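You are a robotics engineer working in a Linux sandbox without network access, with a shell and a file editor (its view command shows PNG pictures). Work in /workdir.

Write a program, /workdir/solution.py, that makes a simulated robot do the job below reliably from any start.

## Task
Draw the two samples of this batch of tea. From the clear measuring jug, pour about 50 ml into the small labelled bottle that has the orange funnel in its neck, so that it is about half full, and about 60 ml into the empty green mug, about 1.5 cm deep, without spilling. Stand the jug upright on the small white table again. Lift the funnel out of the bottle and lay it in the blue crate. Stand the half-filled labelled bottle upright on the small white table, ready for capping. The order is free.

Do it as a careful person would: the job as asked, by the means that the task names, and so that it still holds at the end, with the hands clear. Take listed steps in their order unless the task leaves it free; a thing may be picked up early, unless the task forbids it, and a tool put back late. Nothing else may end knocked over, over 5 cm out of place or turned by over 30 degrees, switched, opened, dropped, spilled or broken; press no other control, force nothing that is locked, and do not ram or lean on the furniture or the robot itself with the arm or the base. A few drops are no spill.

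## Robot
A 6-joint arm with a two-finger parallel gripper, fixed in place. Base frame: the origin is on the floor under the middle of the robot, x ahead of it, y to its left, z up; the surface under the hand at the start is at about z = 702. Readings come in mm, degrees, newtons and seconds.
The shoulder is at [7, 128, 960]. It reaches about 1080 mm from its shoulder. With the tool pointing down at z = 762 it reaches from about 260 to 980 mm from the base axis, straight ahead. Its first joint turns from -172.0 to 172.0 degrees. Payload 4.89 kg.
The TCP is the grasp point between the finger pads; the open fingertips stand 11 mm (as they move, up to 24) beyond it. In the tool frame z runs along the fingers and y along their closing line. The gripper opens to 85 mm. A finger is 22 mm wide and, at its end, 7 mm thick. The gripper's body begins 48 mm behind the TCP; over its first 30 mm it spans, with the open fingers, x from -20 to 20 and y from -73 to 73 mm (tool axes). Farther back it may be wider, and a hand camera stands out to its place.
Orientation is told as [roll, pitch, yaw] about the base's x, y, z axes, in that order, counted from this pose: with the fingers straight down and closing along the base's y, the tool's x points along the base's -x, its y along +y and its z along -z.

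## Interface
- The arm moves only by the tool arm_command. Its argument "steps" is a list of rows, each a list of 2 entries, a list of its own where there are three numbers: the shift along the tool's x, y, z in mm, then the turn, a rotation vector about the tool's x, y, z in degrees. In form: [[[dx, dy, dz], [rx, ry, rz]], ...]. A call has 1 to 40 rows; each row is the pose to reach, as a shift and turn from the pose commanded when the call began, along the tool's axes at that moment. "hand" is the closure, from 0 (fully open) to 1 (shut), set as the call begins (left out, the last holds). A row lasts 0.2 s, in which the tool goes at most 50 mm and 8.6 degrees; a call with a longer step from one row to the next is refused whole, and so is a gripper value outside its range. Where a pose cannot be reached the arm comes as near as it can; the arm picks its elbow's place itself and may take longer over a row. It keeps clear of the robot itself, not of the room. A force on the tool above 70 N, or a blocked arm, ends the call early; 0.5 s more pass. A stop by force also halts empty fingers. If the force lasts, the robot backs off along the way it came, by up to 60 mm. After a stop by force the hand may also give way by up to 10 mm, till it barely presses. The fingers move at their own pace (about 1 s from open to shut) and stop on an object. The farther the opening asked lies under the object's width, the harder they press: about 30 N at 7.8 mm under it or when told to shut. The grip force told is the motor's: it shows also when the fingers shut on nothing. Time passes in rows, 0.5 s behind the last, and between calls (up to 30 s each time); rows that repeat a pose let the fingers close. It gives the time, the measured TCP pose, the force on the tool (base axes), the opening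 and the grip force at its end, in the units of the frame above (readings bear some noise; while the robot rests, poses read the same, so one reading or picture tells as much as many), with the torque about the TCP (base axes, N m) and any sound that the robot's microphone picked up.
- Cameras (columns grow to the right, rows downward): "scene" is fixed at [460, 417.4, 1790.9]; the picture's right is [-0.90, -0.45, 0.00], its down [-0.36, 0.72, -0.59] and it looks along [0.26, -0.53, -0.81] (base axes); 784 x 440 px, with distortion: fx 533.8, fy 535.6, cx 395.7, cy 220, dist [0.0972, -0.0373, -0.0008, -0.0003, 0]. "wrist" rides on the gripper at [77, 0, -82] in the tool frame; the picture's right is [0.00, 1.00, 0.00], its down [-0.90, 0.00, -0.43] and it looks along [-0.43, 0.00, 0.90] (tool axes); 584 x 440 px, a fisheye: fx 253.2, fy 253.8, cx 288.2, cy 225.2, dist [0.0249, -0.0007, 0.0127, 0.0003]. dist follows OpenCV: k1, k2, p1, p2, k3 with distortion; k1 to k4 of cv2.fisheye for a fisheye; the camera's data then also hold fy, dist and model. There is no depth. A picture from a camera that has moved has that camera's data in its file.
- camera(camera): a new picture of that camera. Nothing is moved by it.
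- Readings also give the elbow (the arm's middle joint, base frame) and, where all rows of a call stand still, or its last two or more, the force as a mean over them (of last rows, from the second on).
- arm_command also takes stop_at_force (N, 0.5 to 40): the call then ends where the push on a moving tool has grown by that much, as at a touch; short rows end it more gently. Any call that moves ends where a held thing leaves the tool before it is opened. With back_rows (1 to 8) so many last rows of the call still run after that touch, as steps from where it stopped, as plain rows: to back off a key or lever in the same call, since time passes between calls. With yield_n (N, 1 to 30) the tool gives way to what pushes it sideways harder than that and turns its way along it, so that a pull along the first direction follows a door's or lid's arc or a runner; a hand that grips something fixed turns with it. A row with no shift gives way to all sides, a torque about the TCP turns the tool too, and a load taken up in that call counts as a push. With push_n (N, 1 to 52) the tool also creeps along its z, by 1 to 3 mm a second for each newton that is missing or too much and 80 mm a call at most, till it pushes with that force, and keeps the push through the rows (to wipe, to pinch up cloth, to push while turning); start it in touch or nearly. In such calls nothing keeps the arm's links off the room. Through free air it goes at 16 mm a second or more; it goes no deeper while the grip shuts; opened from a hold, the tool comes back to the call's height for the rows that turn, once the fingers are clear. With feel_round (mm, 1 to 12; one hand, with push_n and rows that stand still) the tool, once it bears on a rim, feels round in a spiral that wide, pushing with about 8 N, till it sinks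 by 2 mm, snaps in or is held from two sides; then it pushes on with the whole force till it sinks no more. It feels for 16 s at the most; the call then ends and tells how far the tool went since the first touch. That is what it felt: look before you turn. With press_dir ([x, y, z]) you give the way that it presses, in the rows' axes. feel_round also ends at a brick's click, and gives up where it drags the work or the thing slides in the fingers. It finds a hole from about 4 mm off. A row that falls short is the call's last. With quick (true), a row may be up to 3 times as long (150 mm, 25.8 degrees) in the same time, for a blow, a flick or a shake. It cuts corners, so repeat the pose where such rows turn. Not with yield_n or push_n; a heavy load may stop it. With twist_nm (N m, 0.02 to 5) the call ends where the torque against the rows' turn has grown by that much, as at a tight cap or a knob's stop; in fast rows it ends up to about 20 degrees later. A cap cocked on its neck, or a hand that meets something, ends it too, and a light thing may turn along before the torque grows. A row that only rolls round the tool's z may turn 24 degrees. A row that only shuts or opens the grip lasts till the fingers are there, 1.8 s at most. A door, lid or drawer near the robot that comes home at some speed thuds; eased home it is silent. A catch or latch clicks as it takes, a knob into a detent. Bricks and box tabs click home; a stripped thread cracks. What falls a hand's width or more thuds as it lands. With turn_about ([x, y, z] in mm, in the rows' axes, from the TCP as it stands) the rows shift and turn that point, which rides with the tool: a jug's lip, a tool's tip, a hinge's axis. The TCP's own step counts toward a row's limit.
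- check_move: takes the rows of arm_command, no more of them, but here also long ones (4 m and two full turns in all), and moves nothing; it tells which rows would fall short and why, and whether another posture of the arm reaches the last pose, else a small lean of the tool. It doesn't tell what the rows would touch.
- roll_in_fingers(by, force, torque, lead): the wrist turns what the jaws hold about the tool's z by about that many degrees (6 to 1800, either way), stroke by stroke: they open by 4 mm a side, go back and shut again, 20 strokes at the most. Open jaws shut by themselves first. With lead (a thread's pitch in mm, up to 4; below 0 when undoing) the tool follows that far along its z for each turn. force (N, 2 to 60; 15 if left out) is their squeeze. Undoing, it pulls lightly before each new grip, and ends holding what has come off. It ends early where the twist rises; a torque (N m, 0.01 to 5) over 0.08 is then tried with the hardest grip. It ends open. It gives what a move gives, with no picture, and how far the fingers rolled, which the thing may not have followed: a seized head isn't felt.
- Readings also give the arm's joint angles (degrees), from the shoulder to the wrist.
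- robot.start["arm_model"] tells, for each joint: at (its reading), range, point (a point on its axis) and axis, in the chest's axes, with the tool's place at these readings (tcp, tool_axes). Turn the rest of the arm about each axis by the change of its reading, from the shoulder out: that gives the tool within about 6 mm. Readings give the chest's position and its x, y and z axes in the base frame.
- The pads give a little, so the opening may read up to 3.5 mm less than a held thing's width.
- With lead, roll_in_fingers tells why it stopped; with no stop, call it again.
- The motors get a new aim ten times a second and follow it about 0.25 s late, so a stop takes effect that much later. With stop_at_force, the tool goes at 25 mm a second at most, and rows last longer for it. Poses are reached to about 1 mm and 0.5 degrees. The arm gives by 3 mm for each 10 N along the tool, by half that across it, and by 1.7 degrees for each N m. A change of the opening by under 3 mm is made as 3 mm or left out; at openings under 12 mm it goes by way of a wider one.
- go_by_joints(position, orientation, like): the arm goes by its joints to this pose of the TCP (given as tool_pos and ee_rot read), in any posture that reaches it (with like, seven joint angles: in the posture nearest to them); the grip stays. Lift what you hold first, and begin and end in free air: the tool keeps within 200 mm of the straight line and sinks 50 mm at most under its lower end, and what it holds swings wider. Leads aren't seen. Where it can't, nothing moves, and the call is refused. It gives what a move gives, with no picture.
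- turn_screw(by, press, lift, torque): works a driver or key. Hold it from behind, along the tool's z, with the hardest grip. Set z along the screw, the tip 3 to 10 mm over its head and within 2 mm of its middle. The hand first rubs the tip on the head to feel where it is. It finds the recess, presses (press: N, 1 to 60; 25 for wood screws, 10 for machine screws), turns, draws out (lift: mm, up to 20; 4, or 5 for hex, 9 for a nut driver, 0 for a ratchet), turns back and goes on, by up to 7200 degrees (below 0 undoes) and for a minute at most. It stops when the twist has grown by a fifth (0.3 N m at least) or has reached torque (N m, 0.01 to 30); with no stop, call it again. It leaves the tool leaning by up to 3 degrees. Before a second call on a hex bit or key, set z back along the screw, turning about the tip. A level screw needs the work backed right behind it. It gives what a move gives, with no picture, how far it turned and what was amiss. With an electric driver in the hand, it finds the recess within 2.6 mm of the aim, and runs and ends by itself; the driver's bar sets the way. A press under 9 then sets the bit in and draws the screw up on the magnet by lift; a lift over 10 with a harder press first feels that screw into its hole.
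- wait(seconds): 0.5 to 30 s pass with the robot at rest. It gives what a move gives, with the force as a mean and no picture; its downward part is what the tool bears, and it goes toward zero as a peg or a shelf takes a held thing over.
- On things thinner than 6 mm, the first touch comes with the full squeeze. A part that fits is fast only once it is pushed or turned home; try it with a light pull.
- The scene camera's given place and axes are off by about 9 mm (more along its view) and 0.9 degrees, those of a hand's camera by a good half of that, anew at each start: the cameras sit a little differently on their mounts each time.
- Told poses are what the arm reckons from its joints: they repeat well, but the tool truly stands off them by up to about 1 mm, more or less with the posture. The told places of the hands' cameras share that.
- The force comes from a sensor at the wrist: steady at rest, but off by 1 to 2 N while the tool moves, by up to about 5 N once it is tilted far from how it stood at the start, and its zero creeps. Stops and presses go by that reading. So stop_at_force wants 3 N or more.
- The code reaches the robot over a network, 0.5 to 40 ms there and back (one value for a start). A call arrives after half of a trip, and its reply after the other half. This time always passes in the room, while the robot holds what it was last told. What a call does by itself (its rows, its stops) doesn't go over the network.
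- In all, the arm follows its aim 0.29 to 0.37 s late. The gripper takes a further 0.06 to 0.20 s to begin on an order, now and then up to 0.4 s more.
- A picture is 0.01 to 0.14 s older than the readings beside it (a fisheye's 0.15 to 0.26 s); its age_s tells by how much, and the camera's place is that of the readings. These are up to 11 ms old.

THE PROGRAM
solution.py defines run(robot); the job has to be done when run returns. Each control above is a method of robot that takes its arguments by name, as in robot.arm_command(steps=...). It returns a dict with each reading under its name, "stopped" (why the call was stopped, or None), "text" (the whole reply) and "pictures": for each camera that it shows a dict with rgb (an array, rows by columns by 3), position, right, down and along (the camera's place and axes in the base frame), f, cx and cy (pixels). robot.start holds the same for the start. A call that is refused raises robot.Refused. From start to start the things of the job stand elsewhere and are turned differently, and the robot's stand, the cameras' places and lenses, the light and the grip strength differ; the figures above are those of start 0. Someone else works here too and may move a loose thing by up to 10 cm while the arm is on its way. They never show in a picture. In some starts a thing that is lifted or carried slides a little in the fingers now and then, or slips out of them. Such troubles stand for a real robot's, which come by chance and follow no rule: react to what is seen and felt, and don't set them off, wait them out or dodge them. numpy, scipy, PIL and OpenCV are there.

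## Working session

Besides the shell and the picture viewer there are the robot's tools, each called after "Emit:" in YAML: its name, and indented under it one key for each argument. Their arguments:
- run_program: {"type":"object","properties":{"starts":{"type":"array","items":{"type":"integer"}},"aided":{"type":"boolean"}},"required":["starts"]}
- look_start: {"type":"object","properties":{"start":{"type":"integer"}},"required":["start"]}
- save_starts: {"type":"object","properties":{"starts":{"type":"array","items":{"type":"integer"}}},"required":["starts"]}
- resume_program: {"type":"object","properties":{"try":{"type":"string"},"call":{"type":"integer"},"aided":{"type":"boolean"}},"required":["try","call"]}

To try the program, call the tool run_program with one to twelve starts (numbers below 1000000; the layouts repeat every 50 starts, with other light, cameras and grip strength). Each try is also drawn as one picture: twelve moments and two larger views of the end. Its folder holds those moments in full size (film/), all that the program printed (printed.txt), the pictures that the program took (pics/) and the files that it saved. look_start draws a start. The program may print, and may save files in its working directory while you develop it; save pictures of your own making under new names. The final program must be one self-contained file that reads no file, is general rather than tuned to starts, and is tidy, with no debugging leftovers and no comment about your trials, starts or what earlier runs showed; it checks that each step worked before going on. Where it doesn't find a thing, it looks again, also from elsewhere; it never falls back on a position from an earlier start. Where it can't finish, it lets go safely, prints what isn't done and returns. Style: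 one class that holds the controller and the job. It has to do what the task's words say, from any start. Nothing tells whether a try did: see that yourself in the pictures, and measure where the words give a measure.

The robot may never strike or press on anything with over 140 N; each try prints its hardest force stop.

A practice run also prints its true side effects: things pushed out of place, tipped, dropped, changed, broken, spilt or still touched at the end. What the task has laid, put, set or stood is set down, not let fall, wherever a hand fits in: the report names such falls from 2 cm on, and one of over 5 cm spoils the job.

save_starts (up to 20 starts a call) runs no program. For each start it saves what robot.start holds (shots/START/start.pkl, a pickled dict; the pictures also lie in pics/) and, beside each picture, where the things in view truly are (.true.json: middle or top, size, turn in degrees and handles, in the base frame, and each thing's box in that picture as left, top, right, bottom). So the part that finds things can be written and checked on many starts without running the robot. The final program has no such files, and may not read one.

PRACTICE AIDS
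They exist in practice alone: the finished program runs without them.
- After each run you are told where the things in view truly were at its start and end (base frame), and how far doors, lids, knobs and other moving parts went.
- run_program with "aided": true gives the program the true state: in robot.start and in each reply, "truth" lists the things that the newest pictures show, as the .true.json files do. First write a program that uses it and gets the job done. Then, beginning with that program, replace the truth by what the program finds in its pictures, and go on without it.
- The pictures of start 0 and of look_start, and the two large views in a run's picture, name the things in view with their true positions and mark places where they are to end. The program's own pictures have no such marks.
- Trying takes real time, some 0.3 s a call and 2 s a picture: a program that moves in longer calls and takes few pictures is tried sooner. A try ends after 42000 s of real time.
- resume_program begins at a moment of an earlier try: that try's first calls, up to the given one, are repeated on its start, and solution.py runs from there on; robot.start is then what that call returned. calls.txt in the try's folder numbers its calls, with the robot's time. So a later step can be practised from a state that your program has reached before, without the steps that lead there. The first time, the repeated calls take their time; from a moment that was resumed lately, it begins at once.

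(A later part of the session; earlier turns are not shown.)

View /workdir/pics/a.png

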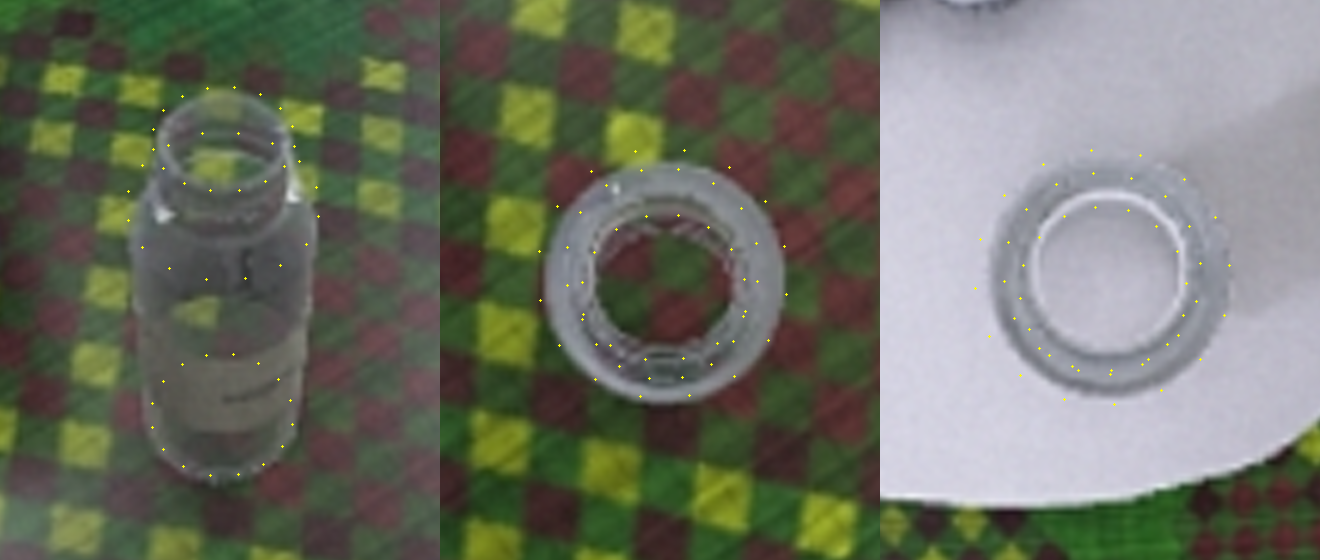

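```bash
cd /workdir && ls && cat dev/build.sh && wc -l src/*.py dev/*.py
```

```text
dev
pics
runs
shots
solution.py
src
start0
#!/bin/bash
# builds solution.py from src, with optional dev files appended
cd /workdir; cat src/a_head.py src/b_find.py src/c_job.py "$@" > solution.py; python3 -c "import ast;ast.parse(open('solution.py').read())"; date
  353 src/a_head.py
  190 src/b_find.py
  516 src/c_job.py
   27 dev/cam.py
   21 dev/dbg.py
   16 dev/e1.py
   24 dev/e2.py
   20 dev/e3.py
   27 dev/e4.py
   24 dev/e5.py
    8 dev/e6.py
   21 dev/e7.py
   13 dev/g1.py
   12 dev/g2.py
   56 dev/jug.py
   21 dev/kin.py
   43 dev/lib.py
    8 dev/mont.py
   12 dev/off.py
   26 dev/pour.py
   14 dev/show.py
   28 dev/t1.py
   11 dev/t2.py
   11 dev/t3.py
   20 dev/t4.py
   18 dev/t5.py
   23 dev/t6.py
    9 dev/t7.py
   16 dev/t8.py
    8 dev/tab.py
    9 dev/vol.py
    8 dev/x_second.py
 1613 total
```

```bash
cd /workdir && cat src/a_head.py
```

```text
"""Draws two samples of tea from a measuring jug, clears the funnel away and stands the bottle ready for capping.

Lengths are in mm, angles in degrees, volumes in ml. A pose is a pair (position, axes) in the base frame.
"""
import re
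from types import SimpleNamespace

import cv2
import numpy as np
from scipy.ndimage import map_coordinates
from scipy.optimize import least_squares
from scipy.spatial.transform import Rotation

UP = np.array([0.0, 0.0, 1.0])
TOOL_DOWN = np.diag([-1.0, 1.0, -1.0])
CAMERA = np.array([77.0, 0.0, -82.0])                  # the wrist camera in the tool frame
FIRST_JOINT, WRIST_OFFSET = np.array([60.0, 0.0, 0.0]), 133.0

# Sizes of the things; heights count from a thing's own foot, profiles are (radius, height).
BENCH_Z = 702.0
TABLE_HEIGHT = 247.0                                   # the small white table
JUG_HEIGHT, JUG_RIM, JUG_LIP = 120.0, 49.0, 56.0
JUG_BORE, JUG_TAPER, JUG_FLOOR = 37.0, 0.078, 2.0
JUG_FRONT = np.array([(56, 120), (46.5, 95), (38.5, 0), (-38.5, 0)], float)
JUG_HANDLE = np.array([(57, 111), (63, 111), (69, 111), (75, 110), (80, 107), (83, 104), (85, 101), (87, 97),
                       (88, 93), (88, 89)], float)
MUG_PROFILE = np.array([(39, 95), (62, 85), (71, 77), (77, 62)], float)
FUNNEL_PROFILE = np.array([(37.5, 151)], float)        # as it sits in the bottle
FUNNEL_RIM, FUNNEL_LENGTH, FUNNEL_LYING = 37.5, 74.0, 66.0
BOTTLE_HEIGHT, BOTTLE_RADIUS, BOTTLE_NECK = 108.0, 19.5, 13.5
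CRATE_HEIGHT, CRATE_FLOOR, CRATE_HALF = 85.0, 12.0, np.array([135.0, 100.0])


# ---------------------------------------------------------------- geometry

def turn(vector):
    return Rotation.from_rotvec(np.asarray(vector, float), degrees=True).as_matrix()


def turn_between(a, b):
    """Rotation vector, in the axes a, that takes a to b."""
    return Rotation.from_matrix(a.T @ b).as_rotvec(degrees=True)


def way(heading):
    a = np.radians(heading)
    return np.stack([np.cos(a), np.sin(a), np.zeros_like(a)], -1)


def bearing(vector):
    return float(np.degrees(np.arctan2(vector[1], vector[0])))


def wrap(angle):
    return (angle + 180.0) % 360.0 - 180.0


def at_height(point, z):
    return np.array([point[0], point[1], z], float)


def apart(a, b):
    return float(np.hypot(a[0] - b[0], a[1] - b[1]))


def circle(radius, first=0.0, last=360.0, count=72):
    return radius * way(np.linspace(first, last, count, endpoint=False))


def tool_axes(heading, lean):
    """Tool with its camera side toward the heading and its fingers leaning that way from straight down."""
    return turn([0, 0, heading]) @ turn([0, -lean, 0]) @ np.diag([1.0, -1.0, -1.0])


def jug_axes(heading, tilt=0.0):
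    """Jug with its spout (its x) toward the heading, tipped forward."""
    return turn([0, 0, heading]) @ turn([0, tilt, 0])


def camera_pose(position, heading, lean):
    """The tool's pose that puts the wrist camera there."""
    axes = tool_axes(heading, lean)
    return np.asarray(position, float) - axes @ CAMERA, axes


def drawn_back(pose, distance):
    return pose[0] - pose[1][:, 2] * distance, pose[1]


def raised(pose, height):
    return pose[0] + UP * height, pose[1]


def arm_heading(position):
    """Heading of the arm's plane at this place. The last joint cannot turn the camera side through it."""
    return bearing(position - FIRST_JOINT) - np.degrees(np.arcsin(min(WRIST_OFFSET / apart(position, FIRST_JOINT), 1)))


def tool_heading(pose):
    """Heading of the tool's camera side, counted so that a turn between two such headings suits the last joint."""
    dead = arm_heading(pose[0])
    return dead + (bearing(pose[1][:, 1]) + 90 - dead) % 360


def between(start, goal, shares):
    """Poses on the straight way from start to goal."""
    first, last = tool_heading(start), tool_heading(goal)
    rest = turn([0, 0, -first]) @ start[1]
    bend = turn_between(rest, turn([0, 0, -last]) @ goal[1])
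    return [(start[0] + (goal[0] - start[0]) * s, turn([0, 0, first + (last - first) * s]) @ rest @ turn(bend * s))
            for s in shares]


def eased(rows):
    """Shares of a move that starts and ends gently and whose longest step is 1 / rows."""
    count = int(np.ceil(rows))
    slope = min(count, 4)
    steps = np.convolve(np.ones(count), np.ones(slope))
    return np.cumsum(steps) / steps.sum()


def level_volume(depth):
    def cube(z):
        return (JUG_BORE + JUG_TAPER * z) ** 3
    return np.pi * (cube(depth) - cube(JUG_FLOOR)) / (3 * JUG_TAPER) / 1000


def brim_tilt(volume):
    """Tilt at which that much tea just reaches the lip."""
    tilts = np.arange(5.0, 89.0, 0.5)
    z = np.arange(JUG_FLOOR + 0.25, JUG_HEIGHT, 0.5)
    r = JUG_BORE + JUG_TAPER * z
    c = np.clip(((z - JUG_HEIGHT) / np.tan(np.radians(tilts))[:, None] + JUG_LIP - 1) / r, -1, 1)
    held = (r * r * (np.arccos(c) - c * np.sqrt(1 - c * c))).sum(1) * 0.5 / 1000
    return float(np.interp(-volume, -held, tilts))


def lip_height(profile, tilt, back, margin=4.0):
    """Lowest height of the lip, so far back from a vessel's middle, at which the tipped jug clears that vessel."""
    outline = np.vstack([np.linspace(a, b, 40) for a, b in zip(JUG_FRONT, JUG_FRONT[1:])]) - JUG_FRONT[0]
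    x, _, z = (np.insert(outline, 1, 0, axis=1) @ jug_axes(0, tilt).T).T
    top = np.interp(back - x - margin, *profile.T, right=0.0)
    return float((top + margin - z).max())


# ---------------------------------------------------------------- pictures

def make_view(picture, mount, opening=85.0):
    """A fisheye picture with its camera. mount corrects the told camera place; clear masks the lens's edge and hand."""
    u, _, v = np.linalg.svd(np.column_stack([picture["right"], picture["down"], picture["along"]]))
    axes = u @ v
    row, column = np.ogrid[:picture["rgb"].shape[0], :picture["rgb"].shape[1]]
    across, down = np.abs(column - picture["cx"]), row - picture["cy"]
    finger = across - 2.0 * opening / 2
    hand = ((down > 25) & (finger > -22) & (finger < 55)) | ((down > 72) & (finger > -22)) | (down > 145)
    return SimpleNamespace(
        rgb=picture["rgb"], origin=np.asarray(picture["position"], float) + axes @ mount[:3],
        axes=axes @ turn(mount[3:6]), focal=np.array([picture["f"], picture["fy"]]),
        middle=np.array([picture["cx"], picture["cy"]]), dist=np.asarray(picture["dist"], float)[:4],
        clear=((np.hypot(across, down) < 275) & (row > 2) & ~hand).astype(np.uint8))


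def project(view, points):
    q = (np.asarray(points, float) - view.origin) @ view.axes
    r = np.hypot(q[..., 0], q[..., 1]) + 1e-9
    t = np.arctan2(r, q[..., 2])
    k, s = view.dist, np.minimum(t, 1.3) ** 2
    t = t * (1 + s * (k[0] + s * (k[1] + s * (k[2] + s * k[3]))))
    return q[..., :2] * (t / r)[..., None] * view.focal + view.middle


def onto_height(view, pixels, z):
    """Where the rays through these pixels meet a level plane."""
    flat = (np.asarray(pixels, float).reshape(-1, 1, 2) - view.middle) / view.focal
    flat = cv2.fisheye.undistortPoints(flat, np.eye(3), view.dist).reshape(-1, 2)
    rays = np.column_stack([flat, np.ones(len(flat))]) @ view.axes.T
    return view.origin + rays * ((z - view.origin[2]) / rays[:, 2])[:, None]


def in_sight(view, pixels):
    return map_coordinates(view.clear, [pixels[..., 1], pixels[..., 0]], order=0) > 0


def hide(view, points):
    """Masks what lies behind the convex body with these corners."""
    cv2.fillConvexPoly(view.clear, cv2.convexHull(project(view, points).round().astype(np.int32)), 0)


def plan_view(view, image, z, centre, half, step):
    """The image laid flat on a level plane: flat[row, column] shows grid[row, column] where seen[row, column]."""
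    xs, ys = (np.arange(c - h, c + h, step) for c, h in zip(centre[:2], np.broadcast_to(half, 2)))
    grid = np.stack([*np.meshgrid(xs, ys), np.full((len(ys), len(xs)), z)], -1)
    pixels = project(view, grid).astype(np.float32)
    return cv2.remap(image, pixels[..., 0], pixels[..., 1], cv2.INTER_LINEAR), grid, in_sight(view, pixels)


def smooth(image, sigma=0.8):
    return cv2.GaussianBlur(image.astype(np.float32), (0, 0), sigma)


def sample(image, pixels):
    return map_coordinates(image, [pixels[..., 1], pixels[..., 0]], order=1, mode="nearest")


def ramp(value, low, high):
    return np.clip((value - low) / (high - low), 0, 1)


def colours(view):
    return np.moveaxis(smooth(view.rgb), 2, 0)


def paleness(view):
    return smooth(view.rgb.min(2), 0.7)


def whiteness(view):
    low, high = paleness(view), smooth(view.rgb.max(2), 0.7)
    return low / (high + 10) + 0.5 * np.log(low + 15)


def warmth(view):
    r, _, b = colours(view)
    return r - b


def orangeness(view):
    r, g, b = colours(view)
    hue = (g - b) / np.maximum(r - b, 1)
    return ramp((r - b) / (r + 10), 0.35, 0.6) * ramp(hue, 0.08, 0.2) * ramp(-hue, -0.8, -0.62) * ramp(r, 25, 50)


def blueness(view):
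    r, g, b = colours(view)
    return ramp((b - r) / (b + 8), 0.28, 0.42) * ramp((b - g) / (b + 8), 0.12, 0.25)


def redness(view):
    r, g, _ = colours(view)
    return ramp((r - g) / (r + 10), 0.08, 0.3)


def tint(view):
    """The faint blue of clear plastic."""
    r, g, b = colours(view)
    blue = (b - (r + g) / 2) / (b + 20)
    return np.where(blue > 0.25, -0.1, blue).astype(np.float32)


def outward(pixels):
    """Unit normals of a convex curve."""
    along = np.gradient(pixels, axis=0)
    normals = np.column_stack([along[:, 1], -along[:, 0]]) / np.linalg.norm(along, axis=1)[:, None]
    return normals * np.sign(((pixels - pixels.mean(0)) * normals).sum())


def nearest_edges(image, pixels, normals, reach):
    """The steepest fall of the image along each normal: its pixel and its strength."""
    offsets = np.arange(-reach - 1, reach + 1.01, 0.5)
    profile = sample(image, pixels[:, None] + normals[:, None] * offsets[None, :, None])
    fall = profile[:, :-3] - profile[:, 3:]
    i, rows = np.clip(fall.argmax(1), 1, fall.shape[1] - 2), np.arange(len(fall))
    a, b, c = fall[rows, i - 1], fall[rows, i], fall[rows, i + 1]
    shift = offsets[i] + 0.75 + 0.5 * np.clip(0.5 * (a - c) / np.minimum(a - 2 * b + c, -1e-6), -1, 1)
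    return pixels + normals * shift[:, None], b


def fit_curve(view, image, curve, guess, reaches, stiffness=0.0, usable=None):
    """Moves curve(x) onto the edge where the image falls outward. Gives x and the share of the seen curve that fits."""
    x = guess = np.asarray(guess, float)
    share = 0.0
    for reach in reaches:
        pixels = project(view, curve(x))
        normals = outward(pixels)
        edges, strength = nearest_edges(image, pixels, normals, reach)
        seen = in_sight(view, pixels) if usable is None else usable(curve(x))
        if seen.sum() < 12:
            return x, 0.0
        weight = seen * np.sqrt(np.clip(strength / max(np.percentile(strength[seen], 60), 8.0), 0, 1))

        def miss(y):
            return ((project(view, curve(y)) - edges) * normals).sum(1)

        x = least_squares(lambda y: np.r_[miss(y) * weight, (y - guess) * stiffness], x,
                          loss="cauchy", f_scale=max(0.4, reach / 5), max_nfev=15).x
        share = float(((np.abs(miss(x)) < 0.7) & (weight > 0.45))[seen].mean())
    return x, share


def find_discs(view, image, z, radius, centre, half, count=1):
    """Level discs at height z that stand out of the image nearly all round, as (contrast, middle), best first."""
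    step = 3.0
    flat, grid, seen = plan_view(view, image, z, centre, np.add(half, radius + 9), step)
    flat, seen = smooth(flat, 0.6), seen.astype(np.float32)

    def shifted(source, offset):
        move = np.array([[1, 0, -offset[0] / step], [0, 1, -offset[1] / step]])
        return cv2.warpAffine(source, move, source.shape[::-1])

    contrast = [(shifted(flat, d * (radius - 3)) - shifted(flat, d * (radius + 6))) * shifted(seen, d * (radius + 6))
                for d in circle(1.0, count=20)]
    score = np.sort(contrast, axis=0)[6] * 0.75 + np.clip(contrast, -0.5, 0.5).mean(0) * 0.25
    found = []
    for _ in range(count):
        row, column = np.unravel_index(score.argmax(), score.shape)
        found.append((float(score[row, column]), grid[row, column]))
        cv2.circle(score, (int(column), int(row)), int(radius / step), 0, -1)
    return found


def cloth_matches(views, z, slack):
    """Pixels that show the same bit of the cloth's pattern, for each pair of views."""
    step, patch = 2.0, 22
    edge, flats = patch + slack, []
    for view in views:
        flat, grid, seen = plan_view(view, view.rgb, z, (500, -80), (400, 560), step)
        plain = plan_view(view, blueness(view) + orangeness(view), z, (500, -80), (400, 560), step)[0] > 0.7
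        flats.append((smooth(flat, 0.7) - smooth(flat, 8), seen & (smooth(plain, 3) < 0.5)))
    for i, j in zip(*np.triu_indices(len(views), 1)):
        both = cv2.erode((flats[i][1] & flats[j][1]).astype(np.uint8), np.ones((2 * patch, 2 * patch)))
        pairs = []
        for r, c in np.argwhere(both[edge:-edge:24, edge:-edge:24]) * 24 + edge:
            score = cv2.matchTemplate(flats[j][0][r - edge:r + edge + 1, c - edge:c + edge + 1],
                                      flats[i][0][r - patch:r + patch + 1, c - patch:c + patch + 1],
                                      cv2.TM_CCOEFF_NORMED)
            _, best, _, (u, v) = cv2.minMaxLoc(score)
            if best > 0.6 and min(u, v) > 0 and max(u, v) < 2 * slack:
                fine = [0.5 * (a - b) / (a - 2 * best + b - 1e-9)
                        for a, b in (score[v, [u - 1, u + 1]], score[[v - 1, v + 1], u])]
                pairs.append([grid[r, c], grid[r, c] + step * np.r_[np.add(fine, (u, v)) - slack, 0]])
        if pairs:
            yield i, j, project(views[i], np.array(pairs)[:, 0]), project(views[j], np.array(pairs)[:, 1])


def calibrate(pictures):
    """The wrist camera's true mount and the bench's height, from the cloth as several pictures show it."""
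    x = np.zeros(7)
    for slack, scale in ((22, 1.5), (5, 0.6)):
        views = [make_view(p, x) for p in pictures]
        matches = list(cloth_matches(views, BENCH_Z + x[6], slack))
        if sum(len(m[2]) for m in matches) < 40:
            return None
        told = [make_view(p, np.zeros(6)) for p in pictures]

        def miss(y):
            for view, given in zip(views, told):
                view.origin, view.axes = given.origin + given.axes @ y[:3], given.axes @ turn(y[3:6])
            z = BENCH_Z + y[6]
            gaps = [(onto_height(views[i], a, z) - onto_height(views[j], b, z))[:, :2].ravel() for i, j, a, b in matches]
            return np.concatenate(gaps + [y * [0.1, 0.1, 0.1, 0.5, 0.5, 0.5, 10.0]])

        x = least_squares(miss, x, loss="soft_l1", f_scale=scale, x_scale=[5, 5, 5, 0.5, 0.5, 0.5, 1]).x
    return x[:6], BENCH_Z + x[6]
```

```bash
cd /workdir && cat src/b_find.py
```

```text
# ---------------------------------------------------------------- finding things

def fit_rim(view, vessel, guess, reaches=(4, 2)):
    """The middle of a vessel's rim near the guess, and the share of the seen rim that fits."""
    radius = vessel.profile[0, 0]

    def on_outline(points):
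        wall = circle(np.cos(np.radians(vessel.flare))) - UP * np.sin(np.radians(vessel.flare))
        return in_sight(view, project(view, points)) & ((wall * (view.origin - points)).sum(1) < 0)

    x, share = fit_curve(view, vessel.edge(view), lambda x: at_height(x, guess[2]) + circle(x[2]),
                         [guess[0], guess[1], radius], reaches, np.array([0.01, 0.01, 0.5]), on_outline)
    return at_height(x, guess[2]), share if abs(x[2] - radius) < 3.5 else 0.0


def find_rims(view, vessel, bench, centre, half):
    """Likely places of a vessel's rim, as (quality, middle)."""
    radius, height = vessel.profile[0]
    found = []
    for contrast, guess in find_discs(view, vessel.colour(view), bench + height, radius, centre, half, count=3):
        middle, share = fit_rim(view, vessel, guess)
        if contrast > 0.12 and share > 0.5:
            found.append((min(contrast, 0.6) * share, middle))
    return found


def agreed(sightings):
    """The best place that more than one view agrees on."""
    groups = [[s for s in sightings if apart(s[1], middle) < 8] for _, middle in sightings]
    groups = [g for g in groups if len(g) > 1]
    if not groups:
        return None
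    best = max(groups, key=lambda g: sum(quality for quality, _ in g))
    return np.average([middle for _, middle in best], axis=0, weights=[quality for quality, _ in best])


def find_crate(views, bench, centre, half):
    """The blue crate: the middle of its top and the heading of its long side."""
    step, border, blue = 5.0, 25.0, 2.0
    for view in views:
        flat, grid, seen = plan_view(view, blueness(view), bench + CRATE_HEIGHT, centre, np.add(half, 200), step)
        blue = np.minimum(blue, np.where(seen, cv2.morphologyEx(flat, cv2.MORPH_CLOSE, np.ones((7, 7))), 2.0))
    evidence = np.where(blue < 2, 2 * blue - 1, 0).astype(np.float32)
    offsets = np.stack(np.meshgrid(*[np.arange(-40, 41) * step] * 2), -1)
    best = (0.0, None, None)
    for heading in np.arange(0.0, 180.0, 3.0):
        outside = (np.abs(offsets @ turn([0, 0, heading])[:2, :2]) - CRATE_HALF).max(-1)
        shape = ((np.abs(outside + border) < border) * 1.0 - (np.abs(outside - border / 2) < border / 2))
        score = cv2.matchTemplate(evidence, shape.astype(np.float32), cv2.TM_CCORR) / np.abs(shape).sum()
        row, column = np.unravel_index(score.argmax(), score.shape)
        if score[row, column] > best[0]:
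            best = (float(score[row, column]), grid[row + 40, column + 40], heading)
    return SimpleNamespace(fit=best[0], middle=best[1], heading=best[2]) if best[0] > 0.5 else None


def find_table(view, z, centre, half):
    """The bare top of the small white table: its outline, and for each place the room round it."""
    step = 2.0
    flat, grid, seen = plan_view(view, paleness(view), z, centre, half, step)
    tone = np.log(smooth(flat, 1.0) + 10)
    even = np.hypot(*np.gradient(tone)) < 0.022
    bare = seen & even & (tone > np.percentile(tone[seen], 92) - 0.35)
    bare = cv2.morphologyEx(bare.astype(np.uint8), cv2.MORPH_OPEN, np.ones((3, 3)))
    count, labels = cv2.connectedComponents(bare, connectivity=4)
    light = np.bincount(labels.ravel(), (flat.ravel() / flat.max()) ** 6.0, count)
    light[0] = 0
    top = labels == light.argmax()
    if count < 2 or top.sum() * step ** 2 < 15000:
        return None
    room = cv2.distanceTransform(np.pad(top, 1).astype(np.uint8), cv2.DIST_L2, 5)[1:-1, 1:-1] * step
    outline = cv2.convexHull(grid[top][:, :2].astype(np.float32))[:, 0]
    return SimpleNamespace(outline=outline, places=grid[top], room=room[top])


def tea_shore(foot, axes, depth, angles):
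    """The line where level tea, so deep on the jug's axis, meets the wall."""
    rise = way(angles) @ axes[2]
    z = (depth * axes[2, 2] - JUG_BORE * rise) / (axes[2, 2] + JUG_TAPER * rise)
    return foot + (way(angles) * (JUG_BORE + JUG_TAPER * z)[:, None] + UP * z[:, None]) @ axes.T


def through_mouth(view, points, foot, axes):
    """Which points inside the jug the camera sees through its mouth."""
    eye, inside = (view.origin - foot) @ axes, (points - foot) @ axes
    crossing = eye + (inside - eye) * ((JUG_HEIGHT - eye[2]) / (inside[:, 2] - eye[2]))[:, None]
    return np.hypot(crossing[:, 0], crossing[:, 1]) < JUG_RIM - 4


def find_tea(view, centre, half):
    """The foot of the standing jug, from the round edge of the tea in it. centre lies on the table's top."""
    dark, level = -paleness(view), np.eye(3)
    image = 0.5 * redness(view) - np.log(15 - dark)
    best = (0.7, None)
    for depth in (30, 55, 80, 105):
        for _, guess in find_discs(view, image, centre[2] + depth, JUG_BORE + JUG_TAPER * depth, centre, half, count=2):
            x, share = fit_curve(
                view, dark, lambda x: tea_shore(at_height(x, centre[2]), level, x[2], np.arange(0.0, 360.0, 4.0)),
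                [guess[0], guess[1], depth], (8, 4, 2),
                usable=lambda points: in_sight(view, project(view, points))
                & through_mouth(view, points, at_height(points.mean(0), centre[2]), level))
            if share > best[0] and 10 < x[2] < JUG_HEIGHT - 5:
                shore = tea_shore(at_height(x, centre[2]), level, x[2], np.arange(0.0, 360.0, 10.0))
                inner = project(view, shore * 0.6 + shore.mean(0) * 0.4)
                if np.percentile(sample(redness(view), inner), 30) > 0.2:
                    best = (share, at_height(x, centre[2]))
    return best[1]


def find_spout(view, foot):
    """The heading of the standing jug's spout, from the strip of the handle opposite it."""
    image, pale, headings = tint(view), paleness(view), np.arange(0.0, 360.0, 0.5)
    strip = foot - way(headings)[:, None] * JUG_HANDLE[:, :1] + UP * JUG_HANDLE[:, 1:]
    around = project(view, strip)
    brightness = sample(pale, around)
    table = np.median(sample(image, around)[brightness >= np.percentile(brightness, 70)])

    def tone(side):
        return np.maximum(sample(image, project(view, strip + way(headings + 90)[:, None] * side)), table)

    score = np.minimum(tone(9) - tone(15), tone(-9) - tone(-15)).clip(-0.01, 0.02).mean(1)
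    off = wrap(headings - headings[score.argmax()])
    DBG.append((round(score.max(), 4), round(score[np.abs(off) > 15].max(), 4)))
    if score.max() < max(0.004, 1.3 * score[np.abs(off) > 15].max()):
        return None
    peak = np.maximum(score - 0.6 * score.max(), 0) * (np.abs(off) < 8)
    return headings[score.argmax()] + np.average(off, weights=peak)


DBG = []


def find_held_jug(view, foot, axes):
    """The foot and axes of the jug in the hand, from its rim, and the tea in it (None where that isn't clear)."""
    pale = paleness(view)
    top = foot + axes[:, 2] * JUG_HEIGHT

    def pose(x):
        return top + axes @ x[:3], axes @ turn([x[3], x[4], 0])

    def rim(x):
        middle, tipped = pose(x)
        return middle + circle(JUG_RIM, 32, 328, 120) @ tipped.T

    x, share = fit_curve(view, pale, rim, np.zeros(5), (14, 7, 3, 2), stiffness=0.01,
                         usable=lambda points: np.ones(len(points), bool))
    if share < 0.6:
        return None
    top, axes = pose(x)
    foot, angles = top - axes[:, 2] * JUG_HEIGHT, np.linspace(-140, 140, 100)

    def step_out(depth):
        pixels = project(view, tea_shore(foot, axes, depth, angles))
        normals = outward(pixels)
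        return np.median(sample(pale, pixels + 1.5 * normals) - sample(pale, pixels - 1.5 * normals))

    depth, fits = fit_curve(view, -pale, lambda x: tea_shore(foot, axes, x[0], angles),
                            [max(np.arange(10.0, 110.0, 0.5), key=step_out)], (4, 2),
                            usable=lambda points: through_mouth(view, points, foot, axes))
    return SimpleNamespace(foot=foot, axes=axes, volume=level_volume(depth[0]) if fits > 0.6 else None,
                           dbg=(x.round(1), round(share, 2), round(fits, 2)))


# flare: slope of the wall that has the rim's colour; back: how far the lip stays behind the middle in a pour.
MUG = SimpleNamespace(name="mug", profile=MUG_PROFILE, colour=whiteness, edge=paleness, flare=90.0,
                      sample=60.0, back=15.0)
FUNNEL = SimpleNamespace(name="funnel", profile=FUNNEL_PROFILE, colour=orangeness, edge=warmth, flare=30.0,
                         sample=50.0, back=12.0)


def find_bottle(view, centre, half, image):
    """The foot of the bare, upright bottle in a slanting view, where its outline stands out of the image."""
    heights, arc = np.linspace(8, 84, 9), np.linspace(-60, 60, 7)
    normals = way(np.r_[[90] * 9, [-90] * 9, arc, arc + 180])
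    radii = np.r_[[BOTTLE_RADIUS] * 18, [BOTTLE_RADIUS - 1] * 7, [BOTTLE_NECK] * 7][:, None]
    levels = UP * np.r_[heights, heights, [2] * 7, [BOTTLE_HEIGHT] * 7][:, None]
    best = (0.0, None)
    for half, step in ((half, 2.0), (3.0, 0.5)):
        feet = plan_view(view, image, centre[2], centre, half, step)[1].reshape(-1, 1, 3)
        toward = np.arctan2(view.origin[1] - feet[..., 1], view.origin[0] - feet[..., 0])
        out = way(np.degrees(toward + np.arctan2(normals[:, 1], normals[:, 0])))
        inside, outside = (project(view, feet + levels + out * (radii + d)) for d in (-2.5, 3.0))
        contrast = np.clip(sample(image, inside) - sample(image, outside), -0.3, 0.3) / 0.3 * in_sight(view, outside)
        sides = np.minimum(contrast[:, :9].mean(1), contrast[:, 9:18].mean(1))
        score = 0.5 * sides + 0.5 * contrast[:, 18:].mean(1)
        best = (float(score.max()), feet[score.argmax(), 0], score.reshape(-1), feet[:, 0])
        if step > 1: DBG.append((best[0], score[np.linalg.norm(feet[:, 0] - best[1], axis=1) > 25].max()))
        centre = best[1]
    return best[1] if best[0] > 0.4 else None
```

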